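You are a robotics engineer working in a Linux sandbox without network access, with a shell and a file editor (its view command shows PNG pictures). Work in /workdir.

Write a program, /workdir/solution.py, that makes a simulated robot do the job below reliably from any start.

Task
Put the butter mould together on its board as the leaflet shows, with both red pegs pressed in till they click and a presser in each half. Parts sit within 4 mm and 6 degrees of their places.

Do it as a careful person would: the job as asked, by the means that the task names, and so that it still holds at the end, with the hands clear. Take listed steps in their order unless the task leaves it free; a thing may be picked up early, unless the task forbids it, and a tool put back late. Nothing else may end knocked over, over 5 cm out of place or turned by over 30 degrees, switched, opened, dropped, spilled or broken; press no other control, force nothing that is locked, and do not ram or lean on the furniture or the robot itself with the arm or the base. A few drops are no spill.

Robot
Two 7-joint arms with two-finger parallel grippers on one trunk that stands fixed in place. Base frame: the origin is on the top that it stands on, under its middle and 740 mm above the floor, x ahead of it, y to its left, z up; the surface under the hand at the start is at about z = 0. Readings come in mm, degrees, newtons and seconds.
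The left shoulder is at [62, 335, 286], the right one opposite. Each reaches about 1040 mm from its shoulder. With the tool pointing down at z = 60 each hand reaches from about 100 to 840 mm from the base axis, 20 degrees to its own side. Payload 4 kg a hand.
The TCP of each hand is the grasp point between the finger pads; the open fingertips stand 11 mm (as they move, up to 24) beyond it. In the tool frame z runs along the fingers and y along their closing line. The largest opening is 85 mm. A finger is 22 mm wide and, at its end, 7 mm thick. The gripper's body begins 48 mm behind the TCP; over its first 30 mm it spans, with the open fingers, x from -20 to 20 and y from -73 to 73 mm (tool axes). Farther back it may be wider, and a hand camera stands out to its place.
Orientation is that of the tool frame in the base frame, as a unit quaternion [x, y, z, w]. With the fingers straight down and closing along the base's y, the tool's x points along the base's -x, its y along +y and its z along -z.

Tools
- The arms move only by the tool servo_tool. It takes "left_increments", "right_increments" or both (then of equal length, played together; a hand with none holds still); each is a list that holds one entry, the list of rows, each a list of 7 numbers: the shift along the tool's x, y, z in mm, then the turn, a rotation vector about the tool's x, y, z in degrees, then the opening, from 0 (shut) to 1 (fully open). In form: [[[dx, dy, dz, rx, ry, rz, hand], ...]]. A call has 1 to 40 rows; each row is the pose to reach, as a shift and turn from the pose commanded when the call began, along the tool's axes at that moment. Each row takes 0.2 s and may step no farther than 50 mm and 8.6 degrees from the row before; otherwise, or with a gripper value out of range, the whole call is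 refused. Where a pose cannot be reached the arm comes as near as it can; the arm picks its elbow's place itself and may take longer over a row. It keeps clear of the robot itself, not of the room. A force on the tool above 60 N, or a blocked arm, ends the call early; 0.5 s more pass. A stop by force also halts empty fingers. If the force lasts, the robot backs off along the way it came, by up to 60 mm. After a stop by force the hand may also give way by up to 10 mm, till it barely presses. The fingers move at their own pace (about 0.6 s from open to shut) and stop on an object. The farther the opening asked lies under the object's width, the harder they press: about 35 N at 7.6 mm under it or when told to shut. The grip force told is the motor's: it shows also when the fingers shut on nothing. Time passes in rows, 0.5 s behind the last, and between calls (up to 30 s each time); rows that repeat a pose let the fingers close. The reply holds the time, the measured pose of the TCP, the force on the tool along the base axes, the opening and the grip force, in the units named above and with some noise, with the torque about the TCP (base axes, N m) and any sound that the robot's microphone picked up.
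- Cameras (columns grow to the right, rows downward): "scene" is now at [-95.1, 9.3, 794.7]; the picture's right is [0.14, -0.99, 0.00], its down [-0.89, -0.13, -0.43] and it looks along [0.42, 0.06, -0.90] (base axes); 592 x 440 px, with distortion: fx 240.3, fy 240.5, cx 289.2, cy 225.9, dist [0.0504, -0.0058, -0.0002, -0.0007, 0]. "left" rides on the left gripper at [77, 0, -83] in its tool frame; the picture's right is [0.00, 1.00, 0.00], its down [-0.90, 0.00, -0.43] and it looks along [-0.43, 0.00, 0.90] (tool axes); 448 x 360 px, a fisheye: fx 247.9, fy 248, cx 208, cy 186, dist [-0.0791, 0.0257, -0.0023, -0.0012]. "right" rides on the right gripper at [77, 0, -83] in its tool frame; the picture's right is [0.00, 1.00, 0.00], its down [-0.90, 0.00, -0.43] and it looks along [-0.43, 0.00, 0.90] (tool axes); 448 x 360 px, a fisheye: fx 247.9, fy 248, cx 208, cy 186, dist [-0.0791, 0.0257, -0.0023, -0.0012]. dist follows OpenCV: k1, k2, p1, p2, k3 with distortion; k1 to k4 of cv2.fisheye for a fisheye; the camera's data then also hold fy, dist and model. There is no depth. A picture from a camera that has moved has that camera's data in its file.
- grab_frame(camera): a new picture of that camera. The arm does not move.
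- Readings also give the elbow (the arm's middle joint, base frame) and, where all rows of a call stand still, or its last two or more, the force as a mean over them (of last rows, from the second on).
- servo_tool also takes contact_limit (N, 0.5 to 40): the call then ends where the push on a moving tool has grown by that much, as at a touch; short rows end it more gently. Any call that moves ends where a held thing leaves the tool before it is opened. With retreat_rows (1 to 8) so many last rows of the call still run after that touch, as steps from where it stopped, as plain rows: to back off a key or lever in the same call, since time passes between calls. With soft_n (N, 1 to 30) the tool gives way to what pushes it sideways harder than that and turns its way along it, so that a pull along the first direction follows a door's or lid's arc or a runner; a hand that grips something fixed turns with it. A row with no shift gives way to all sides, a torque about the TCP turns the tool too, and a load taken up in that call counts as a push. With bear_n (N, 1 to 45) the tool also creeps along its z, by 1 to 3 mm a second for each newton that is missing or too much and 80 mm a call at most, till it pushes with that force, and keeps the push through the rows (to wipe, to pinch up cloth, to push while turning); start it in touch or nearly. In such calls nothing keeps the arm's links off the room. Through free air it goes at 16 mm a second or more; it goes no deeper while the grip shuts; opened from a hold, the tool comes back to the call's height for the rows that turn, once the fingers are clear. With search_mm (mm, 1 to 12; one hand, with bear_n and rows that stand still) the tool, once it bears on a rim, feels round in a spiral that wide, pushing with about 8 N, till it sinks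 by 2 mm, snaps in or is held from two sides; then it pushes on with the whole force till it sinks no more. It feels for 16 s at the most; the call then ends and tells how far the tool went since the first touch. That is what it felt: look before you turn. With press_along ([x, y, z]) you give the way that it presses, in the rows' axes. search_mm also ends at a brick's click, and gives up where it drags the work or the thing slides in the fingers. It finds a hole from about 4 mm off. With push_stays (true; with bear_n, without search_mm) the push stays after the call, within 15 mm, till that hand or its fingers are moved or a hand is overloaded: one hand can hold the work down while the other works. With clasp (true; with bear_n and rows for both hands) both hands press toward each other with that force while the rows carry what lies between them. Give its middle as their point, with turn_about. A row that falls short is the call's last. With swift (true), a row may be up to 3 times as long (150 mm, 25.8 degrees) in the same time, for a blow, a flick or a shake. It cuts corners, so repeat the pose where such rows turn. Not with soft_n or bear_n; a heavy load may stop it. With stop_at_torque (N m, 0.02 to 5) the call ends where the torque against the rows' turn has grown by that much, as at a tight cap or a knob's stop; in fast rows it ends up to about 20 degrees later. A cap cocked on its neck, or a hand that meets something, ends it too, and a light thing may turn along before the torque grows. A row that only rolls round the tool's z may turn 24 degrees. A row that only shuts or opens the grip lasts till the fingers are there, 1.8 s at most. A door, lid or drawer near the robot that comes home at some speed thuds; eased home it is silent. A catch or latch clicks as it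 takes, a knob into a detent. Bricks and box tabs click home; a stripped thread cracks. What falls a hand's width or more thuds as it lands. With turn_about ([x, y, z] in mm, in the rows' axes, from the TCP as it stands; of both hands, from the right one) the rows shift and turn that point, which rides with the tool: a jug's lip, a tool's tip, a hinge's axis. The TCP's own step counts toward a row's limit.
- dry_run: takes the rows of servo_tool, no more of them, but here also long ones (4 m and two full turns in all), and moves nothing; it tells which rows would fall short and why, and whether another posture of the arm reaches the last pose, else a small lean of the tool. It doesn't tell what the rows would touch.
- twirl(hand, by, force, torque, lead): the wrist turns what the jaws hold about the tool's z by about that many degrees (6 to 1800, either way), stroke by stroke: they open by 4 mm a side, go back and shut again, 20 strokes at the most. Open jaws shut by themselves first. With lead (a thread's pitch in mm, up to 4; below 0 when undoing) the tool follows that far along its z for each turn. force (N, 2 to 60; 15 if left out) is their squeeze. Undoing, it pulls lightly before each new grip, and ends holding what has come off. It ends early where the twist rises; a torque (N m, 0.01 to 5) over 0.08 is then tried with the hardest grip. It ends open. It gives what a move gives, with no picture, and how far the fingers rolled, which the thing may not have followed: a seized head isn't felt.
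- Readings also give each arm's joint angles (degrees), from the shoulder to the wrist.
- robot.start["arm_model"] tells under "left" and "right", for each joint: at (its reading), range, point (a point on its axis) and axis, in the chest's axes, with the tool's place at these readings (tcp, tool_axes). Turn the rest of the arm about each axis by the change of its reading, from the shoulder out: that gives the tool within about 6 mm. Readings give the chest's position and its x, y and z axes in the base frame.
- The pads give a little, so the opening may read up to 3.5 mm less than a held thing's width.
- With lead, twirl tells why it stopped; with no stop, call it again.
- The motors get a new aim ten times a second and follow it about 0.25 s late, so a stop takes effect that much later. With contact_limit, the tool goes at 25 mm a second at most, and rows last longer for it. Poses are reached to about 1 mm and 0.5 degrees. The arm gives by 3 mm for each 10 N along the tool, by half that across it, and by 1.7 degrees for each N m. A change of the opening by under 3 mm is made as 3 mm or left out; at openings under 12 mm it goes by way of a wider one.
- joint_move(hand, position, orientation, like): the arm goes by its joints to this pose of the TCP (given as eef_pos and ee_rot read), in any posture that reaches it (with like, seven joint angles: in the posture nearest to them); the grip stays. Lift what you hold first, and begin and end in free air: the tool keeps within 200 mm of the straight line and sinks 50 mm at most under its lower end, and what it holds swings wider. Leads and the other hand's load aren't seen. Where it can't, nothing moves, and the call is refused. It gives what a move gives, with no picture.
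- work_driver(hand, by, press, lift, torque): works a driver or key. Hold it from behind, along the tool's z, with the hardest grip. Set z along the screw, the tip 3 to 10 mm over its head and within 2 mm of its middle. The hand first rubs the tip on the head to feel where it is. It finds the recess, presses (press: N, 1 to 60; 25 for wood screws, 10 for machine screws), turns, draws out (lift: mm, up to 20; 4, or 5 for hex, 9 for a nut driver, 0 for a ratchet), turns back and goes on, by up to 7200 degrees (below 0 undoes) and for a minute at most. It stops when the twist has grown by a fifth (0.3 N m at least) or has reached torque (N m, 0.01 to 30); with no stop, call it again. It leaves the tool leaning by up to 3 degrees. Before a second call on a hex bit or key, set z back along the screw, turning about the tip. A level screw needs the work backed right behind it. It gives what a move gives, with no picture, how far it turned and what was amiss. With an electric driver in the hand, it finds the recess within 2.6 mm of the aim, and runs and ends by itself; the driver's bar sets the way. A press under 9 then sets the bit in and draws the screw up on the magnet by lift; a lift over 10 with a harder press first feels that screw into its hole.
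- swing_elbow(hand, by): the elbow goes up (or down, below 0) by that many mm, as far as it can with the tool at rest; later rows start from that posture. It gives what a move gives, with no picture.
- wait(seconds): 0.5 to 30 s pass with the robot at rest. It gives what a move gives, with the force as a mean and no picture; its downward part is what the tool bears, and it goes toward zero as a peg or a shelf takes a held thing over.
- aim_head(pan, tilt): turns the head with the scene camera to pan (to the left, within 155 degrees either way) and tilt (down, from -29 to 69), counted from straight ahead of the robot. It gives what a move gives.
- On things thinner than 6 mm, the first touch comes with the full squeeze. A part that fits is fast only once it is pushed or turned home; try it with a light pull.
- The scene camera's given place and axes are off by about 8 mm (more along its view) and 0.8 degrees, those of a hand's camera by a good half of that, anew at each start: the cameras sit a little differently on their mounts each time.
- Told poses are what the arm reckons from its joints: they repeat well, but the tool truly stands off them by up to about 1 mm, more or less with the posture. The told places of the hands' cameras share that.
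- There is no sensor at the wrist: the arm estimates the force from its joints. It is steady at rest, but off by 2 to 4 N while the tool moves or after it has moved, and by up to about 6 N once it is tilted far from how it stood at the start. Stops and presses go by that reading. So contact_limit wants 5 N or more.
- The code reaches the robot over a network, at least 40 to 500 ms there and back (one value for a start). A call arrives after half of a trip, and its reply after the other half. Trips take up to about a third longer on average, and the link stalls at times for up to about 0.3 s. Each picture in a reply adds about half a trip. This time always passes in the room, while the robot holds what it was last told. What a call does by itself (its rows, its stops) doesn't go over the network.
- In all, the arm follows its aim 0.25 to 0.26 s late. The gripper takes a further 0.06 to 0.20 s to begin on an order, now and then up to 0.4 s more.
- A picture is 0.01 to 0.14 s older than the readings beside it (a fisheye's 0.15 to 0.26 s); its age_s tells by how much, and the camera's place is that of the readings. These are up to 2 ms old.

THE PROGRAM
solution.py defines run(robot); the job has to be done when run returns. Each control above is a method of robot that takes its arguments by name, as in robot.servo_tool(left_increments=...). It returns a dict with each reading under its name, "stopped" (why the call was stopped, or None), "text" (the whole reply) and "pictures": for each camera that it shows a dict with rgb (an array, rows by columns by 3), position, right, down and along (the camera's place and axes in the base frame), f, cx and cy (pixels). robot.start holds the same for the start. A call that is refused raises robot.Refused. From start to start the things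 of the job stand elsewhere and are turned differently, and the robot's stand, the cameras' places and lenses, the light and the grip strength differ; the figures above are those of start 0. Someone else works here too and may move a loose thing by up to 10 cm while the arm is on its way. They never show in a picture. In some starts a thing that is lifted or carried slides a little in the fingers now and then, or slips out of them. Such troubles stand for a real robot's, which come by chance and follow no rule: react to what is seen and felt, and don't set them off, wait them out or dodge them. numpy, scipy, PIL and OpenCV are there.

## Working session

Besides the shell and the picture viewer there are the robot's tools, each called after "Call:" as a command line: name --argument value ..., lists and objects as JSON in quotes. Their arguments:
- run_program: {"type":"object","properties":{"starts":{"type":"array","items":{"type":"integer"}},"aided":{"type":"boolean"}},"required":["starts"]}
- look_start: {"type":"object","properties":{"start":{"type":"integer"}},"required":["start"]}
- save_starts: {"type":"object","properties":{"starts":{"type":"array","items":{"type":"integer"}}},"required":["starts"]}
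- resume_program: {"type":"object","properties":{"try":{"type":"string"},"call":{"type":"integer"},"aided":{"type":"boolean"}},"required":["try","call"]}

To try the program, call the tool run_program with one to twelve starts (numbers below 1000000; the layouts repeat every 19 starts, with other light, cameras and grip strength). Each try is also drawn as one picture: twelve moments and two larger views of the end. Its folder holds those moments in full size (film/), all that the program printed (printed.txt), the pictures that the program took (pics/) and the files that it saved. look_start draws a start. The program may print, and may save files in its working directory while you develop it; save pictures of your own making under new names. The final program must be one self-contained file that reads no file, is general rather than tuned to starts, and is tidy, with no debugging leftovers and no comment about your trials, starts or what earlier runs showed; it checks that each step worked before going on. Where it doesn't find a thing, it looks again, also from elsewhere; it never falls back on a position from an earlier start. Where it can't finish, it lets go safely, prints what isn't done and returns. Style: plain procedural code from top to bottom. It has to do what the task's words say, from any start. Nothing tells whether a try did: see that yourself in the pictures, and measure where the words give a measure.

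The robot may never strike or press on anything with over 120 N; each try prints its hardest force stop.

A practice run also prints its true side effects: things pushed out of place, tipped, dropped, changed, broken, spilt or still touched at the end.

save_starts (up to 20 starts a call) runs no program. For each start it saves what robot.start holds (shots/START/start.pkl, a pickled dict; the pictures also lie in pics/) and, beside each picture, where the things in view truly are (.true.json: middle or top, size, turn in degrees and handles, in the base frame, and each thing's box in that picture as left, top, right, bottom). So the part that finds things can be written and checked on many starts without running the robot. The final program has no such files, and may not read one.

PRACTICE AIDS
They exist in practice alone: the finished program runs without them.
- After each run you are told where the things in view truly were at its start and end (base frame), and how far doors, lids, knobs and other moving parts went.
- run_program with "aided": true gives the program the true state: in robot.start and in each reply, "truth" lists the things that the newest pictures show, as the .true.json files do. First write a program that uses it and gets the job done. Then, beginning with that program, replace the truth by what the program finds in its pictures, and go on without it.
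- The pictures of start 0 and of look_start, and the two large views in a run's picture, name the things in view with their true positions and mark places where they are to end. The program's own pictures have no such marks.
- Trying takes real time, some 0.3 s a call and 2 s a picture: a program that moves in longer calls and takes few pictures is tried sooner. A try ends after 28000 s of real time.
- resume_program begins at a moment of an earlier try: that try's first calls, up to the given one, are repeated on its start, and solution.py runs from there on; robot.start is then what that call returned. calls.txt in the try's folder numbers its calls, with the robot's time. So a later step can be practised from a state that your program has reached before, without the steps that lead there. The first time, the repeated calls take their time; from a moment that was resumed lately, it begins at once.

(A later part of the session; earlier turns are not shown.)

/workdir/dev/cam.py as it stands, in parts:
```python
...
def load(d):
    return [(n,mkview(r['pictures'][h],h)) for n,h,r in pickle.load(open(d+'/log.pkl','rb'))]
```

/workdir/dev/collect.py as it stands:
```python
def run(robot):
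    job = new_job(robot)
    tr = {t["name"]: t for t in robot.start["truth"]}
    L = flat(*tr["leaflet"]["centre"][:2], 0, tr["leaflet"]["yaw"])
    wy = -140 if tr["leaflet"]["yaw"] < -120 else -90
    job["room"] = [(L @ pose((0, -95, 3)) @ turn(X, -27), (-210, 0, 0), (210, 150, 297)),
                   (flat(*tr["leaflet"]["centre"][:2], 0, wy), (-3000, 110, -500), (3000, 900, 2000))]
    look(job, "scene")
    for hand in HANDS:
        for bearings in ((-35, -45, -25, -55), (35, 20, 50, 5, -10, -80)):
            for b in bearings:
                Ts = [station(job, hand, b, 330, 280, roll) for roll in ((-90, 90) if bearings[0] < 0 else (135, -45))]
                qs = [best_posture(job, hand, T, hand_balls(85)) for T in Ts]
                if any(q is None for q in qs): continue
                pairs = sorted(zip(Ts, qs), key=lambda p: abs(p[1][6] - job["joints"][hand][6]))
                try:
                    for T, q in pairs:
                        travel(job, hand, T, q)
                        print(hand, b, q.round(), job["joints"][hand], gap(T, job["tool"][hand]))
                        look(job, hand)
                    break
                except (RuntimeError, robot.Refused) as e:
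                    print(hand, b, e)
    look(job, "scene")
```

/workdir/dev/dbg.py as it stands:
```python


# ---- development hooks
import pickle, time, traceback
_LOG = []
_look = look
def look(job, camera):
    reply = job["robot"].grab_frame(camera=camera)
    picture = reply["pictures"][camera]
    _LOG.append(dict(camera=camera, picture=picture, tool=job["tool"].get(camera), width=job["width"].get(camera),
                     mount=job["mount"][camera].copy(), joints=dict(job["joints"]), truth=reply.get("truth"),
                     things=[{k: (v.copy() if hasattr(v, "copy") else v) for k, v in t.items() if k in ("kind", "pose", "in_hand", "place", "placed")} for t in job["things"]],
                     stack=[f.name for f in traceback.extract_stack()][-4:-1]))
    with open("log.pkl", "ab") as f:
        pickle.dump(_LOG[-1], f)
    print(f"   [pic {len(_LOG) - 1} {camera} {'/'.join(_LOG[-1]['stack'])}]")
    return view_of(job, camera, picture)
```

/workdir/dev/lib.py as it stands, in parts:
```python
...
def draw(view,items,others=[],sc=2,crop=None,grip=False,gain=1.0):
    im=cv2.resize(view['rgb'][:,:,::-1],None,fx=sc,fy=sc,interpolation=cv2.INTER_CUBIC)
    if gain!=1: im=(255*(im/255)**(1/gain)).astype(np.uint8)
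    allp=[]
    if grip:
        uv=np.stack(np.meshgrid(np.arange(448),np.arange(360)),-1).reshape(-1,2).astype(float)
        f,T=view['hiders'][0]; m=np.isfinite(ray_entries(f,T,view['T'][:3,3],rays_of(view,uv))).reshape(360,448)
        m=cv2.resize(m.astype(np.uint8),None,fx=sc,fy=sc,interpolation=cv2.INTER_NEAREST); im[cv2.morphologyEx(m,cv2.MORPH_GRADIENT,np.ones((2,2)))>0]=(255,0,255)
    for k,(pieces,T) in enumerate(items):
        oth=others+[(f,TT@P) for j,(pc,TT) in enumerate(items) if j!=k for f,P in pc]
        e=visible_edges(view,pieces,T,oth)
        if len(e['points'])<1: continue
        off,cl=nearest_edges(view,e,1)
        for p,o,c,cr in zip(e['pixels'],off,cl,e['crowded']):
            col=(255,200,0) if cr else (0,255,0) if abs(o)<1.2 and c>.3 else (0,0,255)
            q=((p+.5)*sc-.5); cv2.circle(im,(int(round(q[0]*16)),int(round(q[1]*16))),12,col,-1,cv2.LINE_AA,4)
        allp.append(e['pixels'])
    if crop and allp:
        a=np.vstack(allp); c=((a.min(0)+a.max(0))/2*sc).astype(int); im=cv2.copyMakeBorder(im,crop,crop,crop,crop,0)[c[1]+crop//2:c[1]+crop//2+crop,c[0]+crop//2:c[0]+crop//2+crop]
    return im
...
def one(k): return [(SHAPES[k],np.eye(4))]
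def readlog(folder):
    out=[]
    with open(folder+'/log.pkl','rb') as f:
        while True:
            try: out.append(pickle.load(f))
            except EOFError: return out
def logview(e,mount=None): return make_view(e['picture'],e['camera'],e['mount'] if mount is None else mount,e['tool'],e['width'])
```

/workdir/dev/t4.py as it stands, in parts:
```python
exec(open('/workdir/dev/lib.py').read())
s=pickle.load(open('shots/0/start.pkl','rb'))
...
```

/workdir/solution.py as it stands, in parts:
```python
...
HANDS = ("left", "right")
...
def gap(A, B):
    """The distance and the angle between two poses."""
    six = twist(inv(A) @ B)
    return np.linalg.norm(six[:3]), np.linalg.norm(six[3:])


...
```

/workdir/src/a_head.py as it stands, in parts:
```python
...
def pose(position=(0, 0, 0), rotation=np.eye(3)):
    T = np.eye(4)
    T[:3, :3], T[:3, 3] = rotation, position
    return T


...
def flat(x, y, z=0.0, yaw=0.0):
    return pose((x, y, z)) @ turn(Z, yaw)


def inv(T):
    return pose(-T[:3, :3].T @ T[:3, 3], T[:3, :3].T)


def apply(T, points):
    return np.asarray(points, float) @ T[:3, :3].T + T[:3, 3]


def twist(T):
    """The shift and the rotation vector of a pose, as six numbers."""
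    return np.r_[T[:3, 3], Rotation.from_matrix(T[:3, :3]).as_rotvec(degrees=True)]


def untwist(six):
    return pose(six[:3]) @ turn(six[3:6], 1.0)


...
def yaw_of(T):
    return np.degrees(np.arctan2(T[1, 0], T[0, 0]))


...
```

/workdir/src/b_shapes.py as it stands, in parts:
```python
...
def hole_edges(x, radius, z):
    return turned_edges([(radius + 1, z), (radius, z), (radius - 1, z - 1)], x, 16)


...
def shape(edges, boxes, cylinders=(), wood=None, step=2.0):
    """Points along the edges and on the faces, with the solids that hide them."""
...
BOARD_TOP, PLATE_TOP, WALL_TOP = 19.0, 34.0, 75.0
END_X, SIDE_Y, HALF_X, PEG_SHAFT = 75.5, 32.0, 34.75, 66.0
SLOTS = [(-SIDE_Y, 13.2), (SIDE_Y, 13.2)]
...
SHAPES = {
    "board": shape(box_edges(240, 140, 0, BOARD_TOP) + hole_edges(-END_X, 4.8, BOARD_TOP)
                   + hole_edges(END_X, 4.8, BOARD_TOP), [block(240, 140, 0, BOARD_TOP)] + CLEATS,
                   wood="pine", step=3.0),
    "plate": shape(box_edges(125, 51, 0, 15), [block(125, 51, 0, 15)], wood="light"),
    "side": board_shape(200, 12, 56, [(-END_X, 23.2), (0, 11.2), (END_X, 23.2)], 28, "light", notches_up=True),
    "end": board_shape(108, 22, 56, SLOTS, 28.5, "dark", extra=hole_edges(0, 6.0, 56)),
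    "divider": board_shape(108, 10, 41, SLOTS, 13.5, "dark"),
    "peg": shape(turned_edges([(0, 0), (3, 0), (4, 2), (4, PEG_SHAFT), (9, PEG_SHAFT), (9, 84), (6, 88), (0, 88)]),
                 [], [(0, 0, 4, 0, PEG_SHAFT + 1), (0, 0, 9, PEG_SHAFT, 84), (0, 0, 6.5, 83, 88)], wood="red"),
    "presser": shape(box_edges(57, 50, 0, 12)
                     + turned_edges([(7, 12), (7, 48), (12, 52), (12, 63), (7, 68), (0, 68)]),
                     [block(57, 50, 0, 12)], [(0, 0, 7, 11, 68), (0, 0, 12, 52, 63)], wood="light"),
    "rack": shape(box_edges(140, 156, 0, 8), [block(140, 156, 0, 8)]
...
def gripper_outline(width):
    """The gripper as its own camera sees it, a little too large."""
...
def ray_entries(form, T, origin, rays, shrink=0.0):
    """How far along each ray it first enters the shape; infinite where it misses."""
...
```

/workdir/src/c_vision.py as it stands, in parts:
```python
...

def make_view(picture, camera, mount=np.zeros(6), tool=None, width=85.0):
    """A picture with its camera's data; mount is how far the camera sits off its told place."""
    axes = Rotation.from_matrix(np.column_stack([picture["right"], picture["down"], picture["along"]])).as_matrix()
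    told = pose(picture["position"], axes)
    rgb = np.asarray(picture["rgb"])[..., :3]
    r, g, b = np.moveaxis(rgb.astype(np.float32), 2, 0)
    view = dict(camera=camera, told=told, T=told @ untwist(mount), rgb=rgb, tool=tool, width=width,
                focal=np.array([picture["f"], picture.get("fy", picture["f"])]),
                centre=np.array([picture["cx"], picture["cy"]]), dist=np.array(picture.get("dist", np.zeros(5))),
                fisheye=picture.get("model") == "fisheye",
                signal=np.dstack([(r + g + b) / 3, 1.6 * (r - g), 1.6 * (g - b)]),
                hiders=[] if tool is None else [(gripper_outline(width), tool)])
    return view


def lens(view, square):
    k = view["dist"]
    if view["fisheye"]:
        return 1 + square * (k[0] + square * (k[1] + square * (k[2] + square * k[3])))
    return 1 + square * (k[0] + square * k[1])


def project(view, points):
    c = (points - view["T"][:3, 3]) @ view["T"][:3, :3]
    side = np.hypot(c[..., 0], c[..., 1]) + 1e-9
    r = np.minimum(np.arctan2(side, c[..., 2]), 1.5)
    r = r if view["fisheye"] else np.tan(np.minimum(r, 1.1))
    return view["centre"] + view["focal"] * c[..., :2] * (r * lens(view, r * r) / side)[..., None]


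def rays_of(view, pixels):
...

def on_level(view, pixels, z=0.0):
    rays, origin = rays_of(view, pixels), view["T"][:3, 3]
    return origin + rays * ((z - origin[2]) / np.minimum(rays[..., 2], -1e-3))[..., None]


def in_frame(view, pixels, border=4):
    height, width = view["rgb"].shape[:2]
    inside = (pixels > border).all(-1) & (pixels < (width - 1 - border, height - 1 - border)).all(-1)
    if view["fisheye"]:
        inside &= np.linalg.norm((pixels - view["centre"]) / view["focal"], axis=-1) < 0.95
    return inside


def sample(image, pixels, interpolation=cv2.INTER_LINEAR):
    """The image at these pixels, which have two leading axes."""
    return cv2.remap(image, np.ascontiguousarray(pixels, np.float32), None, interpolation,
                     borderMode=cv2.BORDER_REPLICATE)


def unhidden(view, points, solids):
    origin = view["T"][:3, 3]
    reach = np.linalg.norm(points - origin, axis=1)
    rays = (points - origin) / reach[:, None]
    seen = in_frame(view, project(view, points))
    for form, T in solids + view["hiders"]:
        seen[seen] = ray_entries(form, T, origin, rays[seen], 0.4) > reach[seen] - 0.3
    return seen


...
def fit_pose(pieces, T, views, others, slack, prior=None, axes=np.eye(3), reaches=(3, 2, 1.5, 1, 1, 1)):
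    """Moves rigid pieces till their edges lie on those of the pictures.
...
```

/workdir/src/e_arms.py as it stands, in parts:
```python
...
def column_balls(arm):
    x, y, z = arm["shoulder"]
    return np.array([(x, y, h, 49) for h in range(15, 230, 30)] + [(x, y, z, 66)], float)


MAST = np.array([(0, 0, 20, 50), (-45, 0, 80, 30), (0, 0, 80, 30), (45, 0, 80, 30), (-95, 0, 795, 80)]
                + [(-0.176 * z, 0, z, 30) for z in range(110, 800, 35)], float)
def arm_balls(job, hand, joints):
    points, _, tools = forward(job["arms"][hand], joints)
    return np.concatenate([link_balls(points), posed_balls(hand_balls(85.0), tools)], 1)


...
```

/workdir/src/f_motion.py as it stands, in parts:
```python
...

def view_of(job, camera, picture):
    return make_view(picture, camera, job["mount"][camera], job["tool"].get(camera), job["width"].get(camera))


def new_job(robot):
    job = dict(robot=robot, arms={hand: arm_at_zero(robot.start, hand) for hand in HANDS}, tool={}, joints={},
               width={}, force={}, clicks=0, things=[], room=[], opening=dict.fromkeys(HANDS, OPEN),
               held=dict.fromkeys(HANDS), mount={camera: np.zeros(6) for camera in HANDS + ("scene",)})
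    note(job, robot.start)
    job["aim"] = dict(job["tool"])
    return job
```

View /workdir/dev/m.png

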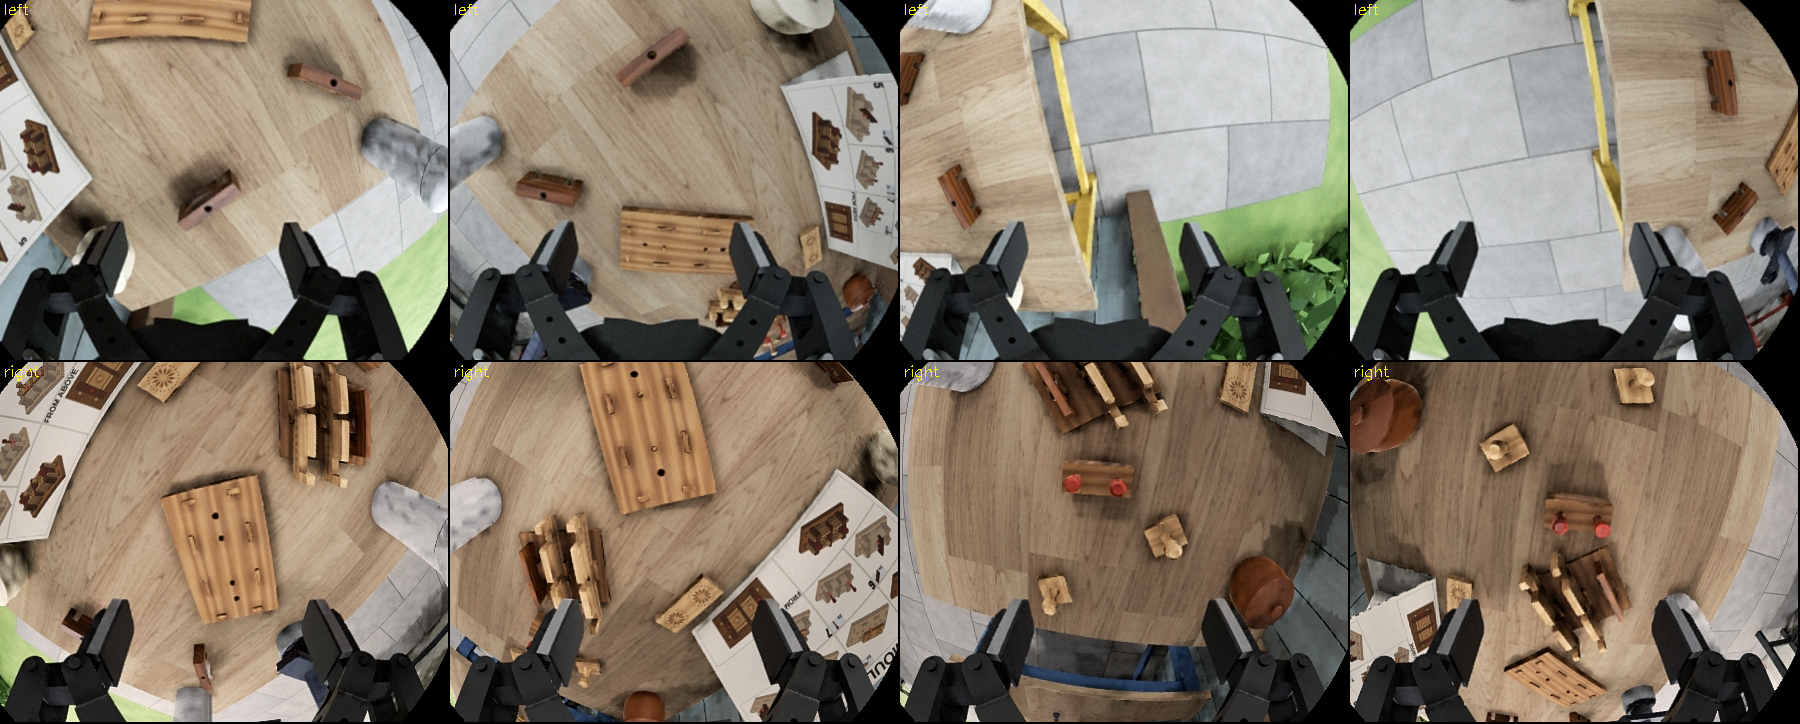

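```bash
cd /workdir && python3 - <<'E'
import re
s=open('src/b_shapes.py').read()
s=s.replace("75.5, 32.0, 34.75, 66.0","75.5, 32.0, 34.75, 67.5")
s=s.replace("""[(0, 0), (3, 0), (4, 2), (4, PEG_SHAFT), (9, PEG_SHAFT), (9, 84), (6, 88), (0, 88)]),
                 [], [(0, 0, 4, 0, PEG_SHAFT + 1), (0, 0, 9, PEG_SHAFT, 84), (0, 0, 6.5, 83, 88)]""",
"""[(0, 0), (3, 0), (4, 2), (4, PEG_SHAFT), (7.5, PEG_SHAFT), (9, 69.3), (9, 85), (6, 88),
                               (0, 88)]),
                 [], [(0, 0, 4, 0, 70), (0, 0, 9, 68.5, 85), (0, 0, 6.5, 84, 88)]""")
s=s.replace("[(7, 12), (7, 48), (12, 52), (12, 63), (7, 68), (0, 68)]","[(7, 12), (7, 47.6), (12, 50.2), (12, 62.6), (7, 68), (0, 68)]").replace("(0, 0, 12, 52, 63)","(0, 0, 12, 50.2, 62.6)")
s=s.replace("extra=hole_edges(0, 6.0, 56)","extra=hole_edges(0, 6.3, 56)")
open('src/b_shapes.py','w').write(s)
s=open('dev/dbg.py').read()
s=s.replace('''    print(f"   [pic''','''    if VERBOSE: print(f"   [pic''').replace("_LOG = []","_LOG = []\nVERBOSE = False")
open('dev/dbg.py','w').write(s)
s=open('dev/collect.py').read()
s=s.replace("                        print(hand, b, q.round(), job[\"joints\"][hand], gap(T, job[\"tool\"][hand]))\n","")
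s=s.replace('''    look(job, "scene")
    for hand in HANDS:
        for bearings in ((-35, -45, -25, -55), (35, 20, 50, 5, -10, -80)):''','''    look(job, "scene")
    for hand in HANDS:
        far = tr["leaflet"]["centre"][1] * (1 if hand == "left" else -1) < -60
        for bearings in ((-35, -45, -25, -55), (-5, -10, -80) if far else (25, 15, 50, 5, -10, -80)):''')
open('dev/collect.py','w').write(s)
E
cat src/[a-y]_*.py dev/dbg.py dev/collect.py > solution.py; python3 -c "import solution"
```

```text
(no output)
```

Call:
run_program --starts '[21,22,23,25,26,27,9,29]' --aided true

```text
start 21: the program ran to its end; ended at 62 s after 33 calls; force stops 0; side effects: none; picture: runs/007_start21/film.png
truly, at the start (base frame, mm): mould board middle [177.0, 97.0, 14.0], turned -83.0 degrees; carved plate middle [343.0, -4.0, 8.0], turned -141.0 degrees; long side board middle [144.0, -167.0, 36.0], turned -104.0 degrees; thick end board middle [348.0, 407.0, 28.0], turned -6.0 degrees; butter presser middle [338.0, -246.0, 34.0], turned -162.0 degrees; long side board middle [194.0, -179.0, 36.0], turned -104.0 degrees; thick end board middle [366.0, 298.0, 28.0], turned 66.0 degrees; butter presser middle [305.0, -514.0, 34.0], turned 26.0 degrees; thin divider middle [93.0, -154.0, 28.0], turned -104.0 degrees; locking peg middle [216.0, -396.0, 50.0], turned -69.0 degrees; locking peg middle [262.0, -378.0, 50.0], turned -69.0 degrees; cream crock middle [570.0, -420.0, 59.0], turned -90.0 degrees; leaflet middle [600.0, 20.0, 133.0], turned -89.0 degrees; peg block middle [239.0, -387.0, 23.0], turned -69.0 degrees
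truly, at the end (base frame, mm): mould board middle [177.0, 97.0, 14.0], turned -83.0 degrees; carved plate middle [343.0, -4.0, 8.0], turned -141.0 degrees; long side board middle [144.0, -167.0, 36.0], turned -104.0 degrees; thick end board middle [348.0, 407.0, 28.0], turned -6.0 degrees; butter presser middle [338.0, -246.0, 34.0], turned -162.0 degrees; long side board middle [194.0, -179.0, 36.0], turned -104.0 degrees; thick end board middle [366.0, 298.0, 28.0], turned 66.0 degrees; butter presser middle [305.0, -514.0, 34.0], turned 26.0 degrees; thin divider middle [93.0, -154.0, 28.0], turned -104.0 degrees; locking peg middle [216.0, -396.0, 50.0], turned -69.0 degrees; locking peg middle [262.0, -378.0, 50.0], turned -69.0 degrees; peg block middle [239.0, -387.0, 23.0], turned -69.0 degrees; cream crock middle [570.0, -420.0, 59.0], turned -90.0 degrees; butter crock middle [570.0, 420.0, 59.0], turned -90.0 degrees

start 22: the program ran to its end; ended at 56 s after 36 calls; force stops 0; side effects: none; picture: runs/007_start22/film.png
truly, at the start (base frame, mm): mould board middle [226.0, 210.0, 14.0], turned -101.0 degrees; carved plate middle [394.0, 27.0, 8.0], turned 48.0 degrees; long side board middle [260.0, -229.0, 36.0], turned -59.0 degrees; thick end board middle [410.0, 247.0, 28.0], turned -20.0 degrees; butter presser middle [416.0, -229.0, 34.0], turned -12.0 degrees; long side board middle [305.0, -202.0, 36.0], turned -59.0 degrees; thick end board middle [249.0, 455.0, 28.0], turned -175.0 degrees; butter presser middle [215.0, -419.0, 34.0], turned -81.0 degrees; thin divider middle [216.0, -256.0, 28.0], turned -59.0 degrees; locking peg middle [281.0, -403.0, 50.0], turned -92.0 degrees; locking peg middle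 [331.0, -404.0, 50.0], turned -92.0 degrees; leaflet middle [581.0, 21.0, 133.0], turned -91.0 degrees; cream crock middle [570.0, -470.0, 59.0], turned -90.0 degrees; draining rack middle [260.0, -229.0, 10.0], turned -59.0 degrees; peg block middle [306.0, -404.0, 23.0], turned -92.0 degrees
truly, at the end (base frame, mm): mould board middle [226.0, 210.0, 14.0], turned -101.0 degrees; carved plate middle [394.0, 27.0, 8.0], turned 48.0 degrees; long side board middle [260.0, -229.0, 36.0], turned -59.0 degrees; thick end board middle [410.0, 247.0, 28.0], turned -20.0 degrees; butter presser middle [416.0, -229.0, 34.0], turned -12.0 degrees; long side board middle [305.0, -202.0, 36.0], turned -59.0 degrees; thick end board middle [249.0, 455.0, 28.0], turned -175.0 degrees; butter presser middle [215.0, -419.0, 34.0], turned -81.0 degrees; thin divider middle [216.0, -256.0, 28.0], turned -59.0 degrees; locking peg middle [281.0, -403.0, 50.0], turned -92.0 degrees; locking peg middle [331.0, -404.0, 50.0], turned -92.0 degrees; peg block middle [306.0, -404.0, 23.0], turned -92.0 degrees; cream crock middle [570.0, -470.0, 59.0], turned -90.0 degrees; butter crock middle [570.0, 370.0, 59.0], turned -90.0 degrees; draining rack middle [260.0, -229.0, 10.0], turned -59.0 degrees

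start 23: the program ran to its end; ended at 61 s after 36 calls; force stops 0; side effects: none; picture: runs/007_start23/film.png
truly, at the start (base frame, mm): mould board middle [206.0, 155.0, 14.0], turned -80.0 degrees; carved plate middle [352.0, -31.0, 8.0], turned 101.0 degrees; long side board middle [205.0, -192.0, 36.0], turned -88.0 degrees; thick end board middle [334.0, 238.0, 28.0], turned -97.0 degrees; butter presser middle [315.0, -529.0, 34.0], turned 174.0 degrees; long side board middle [257.0, -190.0, 36.0], turned -88.0 degrees; thick end board middle [309.0, 432.0, 28.0], turned -44.0 degrees; butter presser middle [421.0, -296.0, 34.0], turned 120.0 degrees; thin divider middle [153.0, -194.0, 28.0], turned -88.0 degrees; locking peg middle [302.0, -431.0, 50.0], turned -63.0 degrees; locking peg middle [347.0, -409.0, 50.0], turned -63.0 degrees; cream crock middle [570.0, -470.0, 59.0], turned -90.0 degrees; leaflet middle [571.0, -23.0, 133.0], turned -92.0 degrees; peg block middle [324.0, -420.0, 23.0], turned -63.0 degrees; butter crock middle [570.0, 370.0, 59.0], turned -90.0 degrees
truly, at the end (base frame, mm): mould board middle [206.0, 155.0, 14.0], turned -80.0 degrees; carved plate middle [352.0, -31.0, 8.0], turned 101.0 degrees; long side board middle [205.0, -192.0, 36.0], turned -88.0 degrees; thick end board middle [334.0, 238.0, 28.0], turned -97.0 degrees; butter presser middle [315.0, -529.0, 34.0], turned 174.0 degrees; long side board middle [257.0, -190.0, 36.0], turned -88.0 degrees; thick end board middle [309.0, 432.0, 28.0], turned -44.0 degrees; butter presser middle [421.0, -296.0, 34.0], turned 120.0 degrees; thin divider middle [153.0, -194.0, 28.0], turned -88.0 degrees; locking peg middle [302.0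, -431.0, 50.0], turned -63.0 degrees; locking peg middle [347.0, -409.0, 50.0], turned -63.0 degrees; peg block middle [324.0, -420.0, 23.0], turned -63.0 degrees; cream crock middle [570.0, -470.0, 59.0], turned -90.0 degrees; butter crock middle [570.0, 370.0, 59.0], turned -90.0 degrees; draining rack middle [205.0, -192.0, 10.0], turned -88.0 degrees

start 25: the program ran to its end; ended at 51 s after 33 calls; force stops 0; side effects: none; picture: runs/007_start25/film.png
truly, at the start (base frame, mm): mould board middle [222.0, 225.0, 14.0], turned -91.0 degrees; carved plate middle [203.0, 23.0, 8.0], turned -35.0 degrees; long side board middle [236.0, -182.0, 36.0], turned -73.0 degrees; thick end board middle [377.0, 329.0, 28.0], turned -6.0 degrees; butter presser middle [287.0, -441.0, 34.0], turned -118.0 degrees; long side board middle [286.0, -167.0, 36.0], turned -73.0 degrees; thick end board middle [323.0, 489.0, 28.0], turned 124.0 degrees; butter presser middle [381.0, -252.0, 34.0], turned -3.0 degrees; thin divider middle [186.0, -197.0, 28.0], turned -73.0 degrees; locking peg middle [143.0, -358.0, 50.0], turned -95.0 degrees; locking peg middle [193.0, -363.0, 50.0], turned -95.0 degrees; leaflet middle [581.0, -84.0, 133.0], turned -93.0 degrees; draining rack middle [236.0, -182.0, 10.0], turned -73.0 degrees; cream crock middle [570.0, -420.0, 59.0], turned -90.0 degrees; peg block middle [168.0, -361.0, 23.0], turned -95.0 degrees; butter crock middle [570.0, 420.0, 59.0], turned -90.0 degrees
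truly, at the end (base frame, mm): mould board middle [222.0, 225.0, 14.0], turned -91.0 degrees; carved plate middle [203.0, 23.0, 8.0], turned -35.0 degrees; long side board middle [236.0, -182.0, 36.0], turned -73.0 degrees; thick end board middle [377.0, 329.0, 28.0], turned -6.0 degrees; butter presser middle [287.0, -441.0, 34.0], turned -118.0 degrees; long side board middle [286.0, -167.0, 36.0], turned -73.0 degrees; thick end board middle [323.0, 489.0, 28.0], turned 124.0 degrees; butter presser middle [381.0, -252.0, 34.0], turned -3.0 degrees; thin divider middle [186.0, -197.0, 28.0], turned -73.0 degrees; locking peg middle [143.0, -358.0, 50.0], turned -95.0 degrees; locking peg middle [193.0, -363.0, 50.0], turned -95.0 degrees; butter crock middle [570.0, 420.0, 59.0], turned -90.0 degrees; cream crock middle [570.0, -420.0, 59.0], turned -90.0 degrees; peg block middle [168.0, -361.0, 23.0], turned -95.0 degrees; draining rack middle [236.0, -182.0, 10.0], turned -73.0 degrees

start 26: the program ran to its end; ended at 60 s after 33 calls; force stops 0; side effects: none; picture: runs/007_start26/film.png
truly, at the start (base frame, mm): mould board middle [222.0, 1.0, 14.0], turned -75.0 degrees; carved plate middle [391.0, 0.0, 8.0], turned 118.0 degrees; long side board middle [320.0, -304.0, 36.0], turned -59.0 degrees; thick end board middle [307.0, 192.0, 28.0], turned -145.0 degrees; butter presser middle [231.0, -616.0, 34.0], turned -89.0 degrees; long side board middle [365.0, -277.0, 36.0], turned -59.0 degrees; thick end board middle [319.0, 315.0, 28.0], turned 75.0 degrees; butter presser middle [422.0, -476.0, 34.0], turned 65.0 degrees; thin divider middle [275.0, -330.0, 28.0], turned -59.0 degrees; locking peg middle [201.0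, -493.0, 50.0], turned -65.0 degrees; locking peg middle [246.0, -472.0, 50.0], turned -65.0 degrees; cream crock middle [570.0, -570.0, 59.0], turned -90.0 degrees; leaflet middle [601.0, -166.0, 133.0], turned -92.0 degrees; peg block middle [223.0, -483.0, 23.0], turned -65.0 degrees; butter crock middle [570.0, 270.0, 59.0], turned -90.0 degrees; draining rack middle [320.0, -304.0, 10.0], turned -59.0 degrees
truly, at the end (base frame, mm): mould board middle [222.0, 1.0, 14.0], turned -75.0 degrees; carved plate middle [391.0, 0.0, 8.0], turned 118.0 degrees; long side board middle [320.0, -304.0, 36.0], turned -59.0 degrees; thick end board middle [307.0, 192.0, 28.0], turned -145.0 degrees; butter presser middle [231.0, -616.0, 34.0], turned -89.0 degrees; long side board middle [365.0, -277.0, 36.0], turned -59.0 degrees; thick end board middle [319.0, 315.0, 28.0], turned 75.0 degrees; butter presser middle [422.0, -476.0, 34.0], turned 65.0 degrees; thin divider middle [275.0, -330.0, 28.0], turned -59.0 degrees; locking peg middle [201.0, -493.0, 50.0], turned -65.0 degrees; locking peg middle [246.0, -472.0, 50.0], turned -65.0 degrees; peg block middle [223.0, -483.0, 23.0], turned -65.0 degrees; butter crock middle [570.0, 270.0, 59.0], turned -90.0 degrees; draining rack middle [320.0, -304.0, 10.0], turned -59.0 degrees; cream crock middle [570.0, -570.0, 59.0], turned -90.0 degrees; leaflet middle [601.0, -166.0, 133.0], turned -92.0 degrees

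start 27: the program ran to its end; ended at 77 s after 36 calls; force stops 0; side effects: none; picture: runs/007_start27/film.png
truly, at the start (base frame, mm): mould board middle [185.0, 58.0, 14.0], turned 64.0 degrees; carved plate middle [387.0, -31.0, 8.0], turned 129.0 degrees; long side board middle [214.0, -287.0, 36.0], turned -98.0 degrees; thick end board middle [381.0, 233.0, 28.0], turned 26.0 degrees; butter presser middle [481.0, -552.0, 34.0], turned 166.0 degrees; long side board middle [265.0, -294.0, 36.0], turned -98.0 degrees; thick end board middle [374.0, 408.0, 28.0], turned 88.0 degrees; butter presser middle [364.0, -271.0, 34.0], turned -54.0 degrees; thin divider middle [162.0, -280.0, 28.0], turned -98.0 degrees; locking peg middle [281.0, -438.0, 50.0], turned -100.0 degrees; locking peg middle [330.0, -447.0, 50.0], turned -100.0 degrees; cream crock middle [620.0, -520.0, 59.0], turned -90.0 degrees; leaflet middle [624.0, -25.0, 133.0], turned -91.0 degrees; peg block middle [305.0, -443.0, 23.0], turned -100.0 degrees
truly, at the end (base frame, mm): mould board middle [185.0, 58.0, 14.0], turned 64.0 degrees; carved plate middle [387.0, -31.0, 8.0], turned 129.0 degrees; long side board middle [214.0, -287.0, 36.0], turned -98.0 degrees; thick end board middle [381.0, 233.0, 28.0], turned 26.0 degrees; butter presser middle [481.0, -552.0, 34.0], turned 166.0 degrees; long side board middle [265.0, -294.0, 36.0], turned -98.0 degrees; thick end board middle [374.0, 408.0, 28.0], turned 88.0 degrees; butter presser middle [364.0, -271.0, 34.0], turned -54.0 degrees; thin divider middle [162.0, -280.0, 28.0], turned -98.0 degrees; locking peg middle [281.0, -438.0, 50.0], turned -100.0 degrees; locking peg middle [330.0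, -447.0, 50.0], turned -100.0 degrees; peg block middle [305.0, -443.0, 23.0], turned -100.0 degrees; cream crock middle [620.0, -520.0, 59.0], turned -90.0 degrees; draining rack middle [214.0, -287.0, 10.0], turned -98.0 degrees; butter crock middle [620.0, 320.0, 59.0], turned -90.0 degrees

start 9: the program ran to its end; ended at 54 s after 34 calls; force stops 0; side effects: none; picture: runs/007_start9/film.png
truly, at the start (base frame, mm): mould board middle [268.0, 284.0, 14.0], turned -101.0 degrees; carved plate middle [435.0, 302.0, 8.0], turned -96.0 degrees; long side board middle [410.0, -97.0, 36.0], turned -118.0 degrees; thick end board middle [426.0, 512.0, 28.0], turned -39.0 degrees; butter presser middle [275.0, -285.0, 34.0], turned -130.0 degrees; long side board middle [456.0, -121.0, 36.0], turned -118.0 degrees; thick end board middle [197.0, 490.0, 28.0], turned -88.0 degrees; butter presser middle [442.0, -450.0, 34.0], turned 135.0 degrees; thin divider middle [364.0, -73.0, 28.0], turned -118.0 degrees; locking peg middle [189.0, -161.0, 50.0], turned -110.0 degrees; locking peg middle [236.0, -178.0, 50.0], turned -110.0 degrees; draining rack middle [410.0, -97.0, 10.0], turned -118.0 degrees; leaflet middle [644.0, 118.0, 133.0], turned -89.0 degrees; butter crock middle [620.0, 520.0, 59.0], turned -90.0 degrees; peg block middle [213.0, -169.0, 23.0], turned -110.0 degrees; cream crock middle [620.0, -320.0, 59.0], turned -90.0 degrees
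truly, at the end (base frame, mm): mould board middle [268.0, 284.0, 14.0], turned -101.0 degrees; carved plate middle [435.0, 302.0, 8.0], turned -96.0 degrees; long side board middle [410.0, -97.0, 36.0], turned -118.0 degrees; thick end board middle [426.0, 512.0, 28.0], turned -39.0 degrees; butter presser middle [275.0, -285.0, 34.0], turned -130.0 degrees; long side board middle [456.0, -121.0, 36.0], turned -118.0 degrees; thick end board middle [197.0, 490.0, 28.0], turned -88.0 degrees; butter presser middle [442.0, -450.0, 34.0], turned 135.0 degrees; thin divider middle [364.0, -73.0, 28.0], turned -118.0 degrees; locking peg middle [189.0, -161.0, 50.0], turned -110.0 degrees; locking peg middle [236.0, -178.0, 50.0], turned -110.0 degrees; cream crock middle [620.0, -320.0, 59.0], turned -90.0 degrees; peg block middle [213.0, -169.0, 23.0], turned -110.0 degrees; draining rack middle [410.0, -97.0, 10.0], turned -118.0 degrees; butter crock middle [620.0, 520.0, 59.0], turned -90.0 degrees

start 29: the program ran to its end; ended at 59 s after 37 calls; force stops 0; side effects: none; picture: runs/007_start29/film.png
truly, at the start (base frame, mm): mould board middle [224.0, 250.0, 14.0], turned -83.0 degrees; carved plate middle [396.0, 76.0, 8.0], turned 89.0 degrees; long side board middle [257.0, -107.0, 36.0], turned -62.0 degrees; thick end board middle [157.0, 471.0, 28.0], turned -67.0 degrees; butter presser middle [254.0, -401.0, 34.0], turned -161.0 degrees; long side board middle [303.0, -83.0, 36.0], turned -62.0 degrees; thick end board middle [314.0, 503.0, 28.0], turned 133.0 degrees; butter presser middle [404.0, -101.0, 34.0], turned -100.0 degrees; thin divider middle [211.0, -131.0, 28.0], turned -62.0 degrees; locking peg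 middle [159.0, -284.0, 50.0], turned -56.0 degrees; locking peg middle [201.0, -256.0, 50.0], turned -56.0 degrees; leaflet middle [579.0, 107.0, 133.0], turned -90.0 degrees; cream crock middle [570.0, -320.0, 59.0], turned -90.0 degrees; draining rack middle [257.0, -107.0, 10.0], turned -62.0 degrees; butter crock middle [570.0, 520.0, 59.0], turned -90.0 degrees; peg block middle [180.0, -270.0, 23.0], turned -56.0 degrees
truly, at the end (base frame, mm): mould board middle [224.0, 250.0, 14.0], turned -83.0 degrees; carved plate middle [396.0, 76.0, 8.0], turned 89.0 degrees; long side board middle [257.0, -107.0, 36.0], turned -62.0 degrees; thick end board middle [157.0, 471.0, 28.0], turned -67.0 degrees; butter presser middle [254.0, -401.0, 34.0], turned -161.0 degrees; long side board middle [303.0, -83.0, 36.0], turned -62.0 degrees; thick end board middle [314.0, 503.0, 28.0], turned 133.0 degrees; butter presser middle [404.0, -101.0, 34.0], turned -100.0 degrees; thin divider middle [211.0, -131.0, 28.0], turned -62.0 degrees; locking peg middle [159.0, -284.0, 50.0], turned -56.0 degrees; locking peg middle [201.0, -256.0, 50.0], turned -56.0 degrees; cream crock middle [570.0, -320.0, 59.0], turned -90.0 degrees; butter crock middle [570.0, 520.0, 59.0], turned -90.0 degrees; peg block middle [180.0, -270.0, 23.0], turned -56.0 degrees; draining rack middle [257.0, -107.0, 10.0], turned -62.0 degrees
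```

```bash
cd /workdir && python3 - <<'E'
s=open('src/c_vision.py').read()
old=s[s.index("def make_view"):s.index("def lens")]
new='''def make_view(picture, mount, balls, hiders):
    """A picture with its camera's data. mount is how far the camera sits off its told place;
    balls are the arms, and hiders are posed shapes that may stand in the view."""
    axes = Rotation.from_matrix(np.column_stack([picture["right"], picture["down"], picture["along"]])).as_matrix()
    told = pose(picture["position"], axes)
    rgb = np.asarray(picture["rgb"])[..., :3].astype(np.float32)
    view = dict(told=told, T=told @ untwist(mount), hiders=hiders, fisheye=picture.get("model") == "fisheye",
                focal=np.array([picture["f"], picture.get("fy", picture["f"])]),
                centre=np.array([picture["cx"], picture["cy"]]), dist=np.array(picture.get("dist", np.zeros(5))),
                signal=rgb @ np.float32([[1 / 3, 1.6, 0], [1 / 3, -1.6, 1.6], [1 / 3, 0, -1.6]]),
                tint=np.log(cv2.GaussianBlur(rgb, (0, 0), 0.8) + 8) @ np.float32([[1 / 3, 1, 0], [1 / 3, -1, 1], [1 / 3, 0, -1]]))
    pixels = pixel_grid(view)
    view["rays"] = rays_of(view, pixels)
    free = (pixels > 3).all(2) & (pixels < pixels[-1, -1] - 3).all(2)
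    if view["fisheye"]:
        free &= np.linalg.norm((pixels - view["centre"]) / view["focal"], axis=2) < 0.95
    to_balls = balls[:, :3] - view["T"][:3, 3]
    grazing = np.sqrt(np.maximum((to_balls ** 2).sum(1) - balls[:, 3] ** 2, 1))
    covered = (view["rays"][::4, ::4] @ to_balls.T > grazing).any(2)
    view["free"] = free & ~np.kron(covered, np.ones((4, 4), bool))[:len(free), :free.shape[1]]
    return view


def pixel_grid(view):
    return np.moveaxis(np.indices(view["tint"].shape[:2])[::-1], 0, 2).astype(float)


'''
s=s.replace(old,new)
old=s[s.index("def on_level"):s.index("def sample")]
new='''def on_level(view, rays, z=0.0):
    origin = view["T"][:3, 3]
    return origin + rays * ((z - origin[2]) / np.minimum(rays[..., 2], -1e-3))[..., None]


def lookup(image, pixels):
    """The image's values at the nearest pixels; outside it, those of its border."""
    columns, rows = np.moveaxis((pixels + 0.5).astype(int), -1, 0)
    return image[rows.clip(0, image.shape[0] - 1), columns.clip(0, image.shape[1] - 1)]


'''
s=s.replace(old,new)
s=s.replace("seen = in_frame(view, project(view, points))",'seen = lookup(view["free"], project(view, points))')
open('src/c_vision.py','w').write(s)

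s=open('src/f_motion.py').read()
old=s[s.index("def view_of"):s.index("def new_job")]
new='''def view_of(job, camera, picture):
    balls, hiders = [MAST[MAST[:, 2] < 700]], []
    for hand in HANDS:
        links = arm_balls(job, hand, job["joints"][hand])[0]
        balls += [column_balls(job["arms"][hand]), links[:10] if hand == camera else links + (0, 0, 0, 8)]
        if hand == camera:
            hiders.append((gripper_outline(job["width"][hand]), job["tool"][hand]))
    return dict(make_view(picture, job["mount"][camera], np.vstack(balls), hiders), camera=camera)


'''
s=s.replace(old,new)
open('src/f_motion.py','w').write(s)

s=open('dev/lib.py').read()
s=s.replace("cv2.resize(view['rgb'][:,:,::-1],","cv2.resize(np.ascontiguousarray(view['rgb'][:,:,::-1]),")
s=s[:s.index("def logview")]+'''
class _R: pass
def job_for(start):
    r=_R(); r.start=pickle.load(open(f'/workdir/shots/{start%19}/start.pkl','rb')); return new_job(r)
def logview(job,e,mount=None):
    job['joints']=dict(e['joints']); c=e['camera']
    if c!='scene': job['tool'][c]=e['tool']; job['width'][c]=e['width']
    if mount is not None: job['mount'][c]=mount
    v=view_of(job,c,e['picture']); v['rgb']=np.asarray(e['picture']['rgb']); v['tool']=e['tool']; return v
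KIND={"mould board":"board","carved plate":"plate","long side board":"side","thick end board":"end","thin divider":"divider","locking peg":"peg","butter presser":"presser","draining rack":"rack","peg block":"block","leaflet":"leaflet","cream crock":"crock","butter crock":"jar"}
def truths(lists):
    out={}
    for L in lists:
        for t in L or []:
            out[(t['name'],tuple(t['centre']))]=(KIND[t['name']],flat(*t['centre'][:2],t['foot_top_z'][0],t['yaw']))
    return list(out.values())
SURVEYS=sorted(glob.glob('/workdir/runs/00[67]_start*'))
def start_of(f): return int(f.split('start')[-1])
'''
open('dev/lib.py','w').write(s)
E
cat > src/d_table.py <<'E'


# ---------------------------------------------------------------- the table top

def depth_image(view, solids):
    """How far each pixel's ray runs before it meets a hider or one of these solids; 0 where the arms are."""
    rays = view["rays"][::2, ::2]
    depth = np.full(rays.shape[:2], 1e4)
    for form, T in view["hiders"] + solids:
        depth = np.minimum(depth, ray_entries(form, T, view["T"][:3, 3], rays.reshape(-1, 3)).reshape(depth.shape))
    return np.kron(depth, np.ones((2, 2)))[:len(view["free"]), :view["free"].shape[1]] * view["free"]


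def inside(box, points, margin=0.0):
    T, low, high = box
    local = apply(inv(T), points)[..., :2]
    return ((local > np.array(low[:2]) + margin) & (local < np.array(high[:2]) - margin)).all(-1)


def table_pixels(view, table):
    return (depth_image(view, []) > 5e3) & inside(table, on_level(view, view["rays"]), 10)


def bare_wood(view, table):
    """The pixels that show the table's own colour, and that colour."""
    candidates = table_pixels(view, table)
    if candidates.sum() < 500:
        return candidates, np.median(view["tint"][view["free"]], axis=0)
    colour = np.median(view["tint"][candidates], axis=0)
    return candidates & (np.abs(view["tint"] - colour) < (0.6, 0.07, 0.09)).all(2), colour


def grain_matches(a, b, table):
    """Pairs of pixels in two views that show the same patch of the table's grain."""
    middle = (a["T"][:3, 3] + b["T"][:3, 3]) / 2 * (1, 1, 0)
    grid = middle + np.dstack([*np.meshgrid(*[np.arange(-280.0, 281)] * 2), np.zeros((561, 561))])
    maps, usable = [], True
    for view in (a, b):
        pixels = project(view, grid)
        light = sample(np.ascontiguousarray(view["tint"][..., 0]), pixels, cv2.INTER_CUBIC)
        maps.append(cv2.GaussianBlur(light, (0, 0), 1.0) - cv2.GaussianBlur(light, (0, 0), 5.0))
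        usable = usable & (cv2.blur(np.float32(lookup(bare_wood(view, table)[0], pixels)), (47, 47)) > 0.97)
    pairs, patch, reach = [], 20, 16
    for row, column in np.argwhere(usable[40:-40:20, 40:-40:20]) * 20 + 40:
        cut = lambda image, half: image[row - half:row + half + 1, column - half:column + half + 1]
        likeness = cv2.matchTemplate(cut(maps[1], patch + reach), cut(maps[0], patch), cv2.TM_CCOEFF_NORMED)
        _, best, _, (i, j) = cv2.minMaxLoc(likeness)
        if best < 0.6 or min(i, j) < 1 or max(i, j) >= 2 * reach:
            continue
        n = likeness[j - 1:j + 2, i - 1:i + 2]
        mixed = (n[0, 2] + n[2, 0] - n[2, 2] - n[0, 0]) / 4
        bend = np.array([[2 * best - n[1, 2] - n[1, 0], mixed], [mixed, 2 * best - n[2, 1] - n[0, 1]]])
        if np.linalg.eigvalsh(bend)[0] > 0.003:
            shift = np.array([i, j]) - reach + np.linalg.solve(bend, (n[1, 2] - n[1, 0], n[2, 1] - n[0, 1])) / 2
            pairs.append([project(a, grid[row, column]), project(b, grid[row, column] + np.r_[shift, 0])])
    return np.array(pairs).reshape(-1, 2, 2)


def find_mount(views, table):
    """How a hand camera sits off its told place: so that its views of the table's grain agree."""
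    def remount(mount):
        for view in views:
            view["T"] = view["told"] @ untwist(mount)

    def misses(mount):
        remount(mount)
        return np.concatenate([(on_level(a, rays_of(a, pairs[:, 0])) - on_level(b, rays_of(b, pairs[:, 1])))[:, :2].ravel()
                               for a, b, pairs in matches] + [mount / (12, 12, 25, 1.5, 1.5, 1.5)])

    mount = twist(inv(views[0]["told"]) @ views[0]["T"])
    for scale in (2.0, 0.6):
        matches = [(a, b, grain_matches(a, b, table)) for k, a in enumerate(views) for b in views[:k]]
        mount = least_squares(misses, mount, loss="cauchy", f_scale=scale, x_scale=(1, 1, 1, 0.2, 0.2, 0.2)).x
        agreeing = (np.abs(misses(mount)[:-6]).reshape(-1, 2).max(1) < 1.5).sum()
    for view in views:
        view["rays"] = rays_of(view, pixel_grid(view))
    return mount, agreeing
E
cat > dev/t5.py <<'E'
exec(open('/workdir/dev/lib.py').read())
M={}
for f in SURVEYS:
    s=start_of(f); job=job_for(s); L=readlog(f); TR=truths([e['truth'] for e in L])
    cr=[T for k,T in TR if k in('crock','jar')]
    lf=[T for k,T in TR if k=='leaflet'][0]
    table=(flat(*cr[0][:2,3],0,yaw_of(cr[0])),(-1000,-700),(1000,100)) if len(cr)<2 else (flat(*(cr[0][:2,3]+cr[1][:2,3])/2,0,yaw_of(cr[0])),(-590,-700),(590,100))
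    for h in HANDS:
        V=[logview(job,e,np.zeros(6)) for e in L if e['camera']==h]
        t=time.time(); m,n=find_mount(V,table); t=time.time()-t
        errs=[]
        for k,T in TR:
            if k not in ('end','plate','board','presser'): continue
            oth=[(SHAPES[k2],T2) for k2,T2 in TR if T2 is not T and k2 in SHAPES]
            for v in V:
                A,q,am=fit_pose(one(k),T,[v],oth,np.array([20,20,.01,.01,.01,20.]))
                if q>.6 and am>25: errs.append(A[:2,3]-T[:2,3])
        errs=np.array(errs).reshape(-1,2)
        print(s,h,len(V),m,n,round(t,1),'err',len(errs),errs.mean(0),errs.std(0))
        M[s,h]=m
    M[s,'table']=table
pickle.dump(M,open('dev/mounts.pkl','wb'))
E
python3 dev/t5.py
```

```text
0 left 4 [ 5.64  1.02 14.39 -0.04  0.16 -0.25] 739 2.6 err 17 [0.28 0.29] [0.31 0.57]
0 right 4 [ 0.37  3.03  0.69  0.18  0.44 -0.36] 690 2.7 err 8 [ 1.19 -0.71] [1.14 1.59]
1 left 4 [-0.55  1.33  8.12 -0.37 -0.17 -0.31] 606 2.8 err 16 [-0.01  0.61] [1.23 0.66]
1 right 4 [ 1.89  3.53  0.49  0.63  0.34 -0.81] 1015 3.3 err 13 [ 0.09 -0.2 ] [0.89 0.76]
5 left 4 [  2.87   3.04 -11.01   0.04   0.27  -0.23] 864 2.9 err 12 [-2.   -0.92] [0.83 0.75]
5 right 4 [-4.53 -2.4   6.58  0.05 -0.21 -0.45] 739 2.5 err 13 [-0.22  1.03] [0.46 0.71]
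21 left 4 [-1.47 -0.27 -1.21  0.44  0.45  0.08] 946 2.7 err 15 [-0.88  0.99] [0.41 0.78]
21 right 4 [ 3.08  2.44 -5.69 -0.67 -0.19  0.01] 615 2.5 err 10 [ 1.12 -0.03] [0.34 0.91]
22 left 4 [ 3.69  2.72 -8.07  0.11  0.02 -0.22] 512 2.4 err 15 [0.98 2.69] [0.7  0.77]
22 right 4 [ 1.18 -0.76 17.47  0.01 -0.11  0.26] 538 2.8 err 16 [0.37 1.76] [1.   2.08]
23 left 4 [ 1.61  1.47 -1.95  0.28 -0.43 -0.78] 733 2.8 err 15 [-0.77 -0.9 ] [0.6  0.76]
23 right 4 [-2.18  1.87 -1.02  0.15 -0.08 -0.12] 644 2.5 err 10 [-1.6   1.52] [0.58 0.57]
25 left 4 [ 4.14 -2.99 -7.58  0.05  0.07 -0.5 ] 999 2.8 err 13 [1.39 1.17] [0.38 0.52]
25 right 4 [ 2.01  0.43  0.06  0.05  0.35 -0.23] 560 2.4 err 11 [1.15 0.4 ] [1.31 1.58]
26 left 4 [ 5.22 -1.83  4.46  0.14  0.1   0.11] 1033 2.8 err 15 [1.26 0.8 ] [0.41 0.53]
26 right 4 [ 4.37 -1.24 -6.07 -0.04  0.    0.09] 476 2.3 err 12 [-0.93 -0.11] [0.55 0.86]
27 left 4 [-7.11 -0.38 -4.92  0.19 -0.28  0.63] 995 2.8 err 14 [0.63 0.64] [0.51 0.49]
27 right 4 [ 1.18  3.53 -5.6  -0.27  0.05 -0.11] 785 2.7 err 11 [ 1.38 -0.47] [1.37 0.91]
29 left 4 [ 1.86  0.23 -3.34 -0.39 -0.11 -0.33] 782 2.9 err 17 [-0.17 -1.57] [0.58 0.65]
29 right 4 [ 2.01  0.54 11.13 -0.25 -0.02 -0.06] 836 3.0 err 13 [-1.44  0.44] [0.74 1.2 ]
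9 left 4 [ 1.87 -0.06 -5.87  0.13 -0.19 -0.57] 797 2.7 err 16 [0.59 0.01] [0.73 0.52]
9 right 4 [-1.69  3.02 -2.34 -0.15 -0.27 -0.01] 1021 2.7 err 8 [ 0.1  -1.77] [0.66 0.8 ]
```

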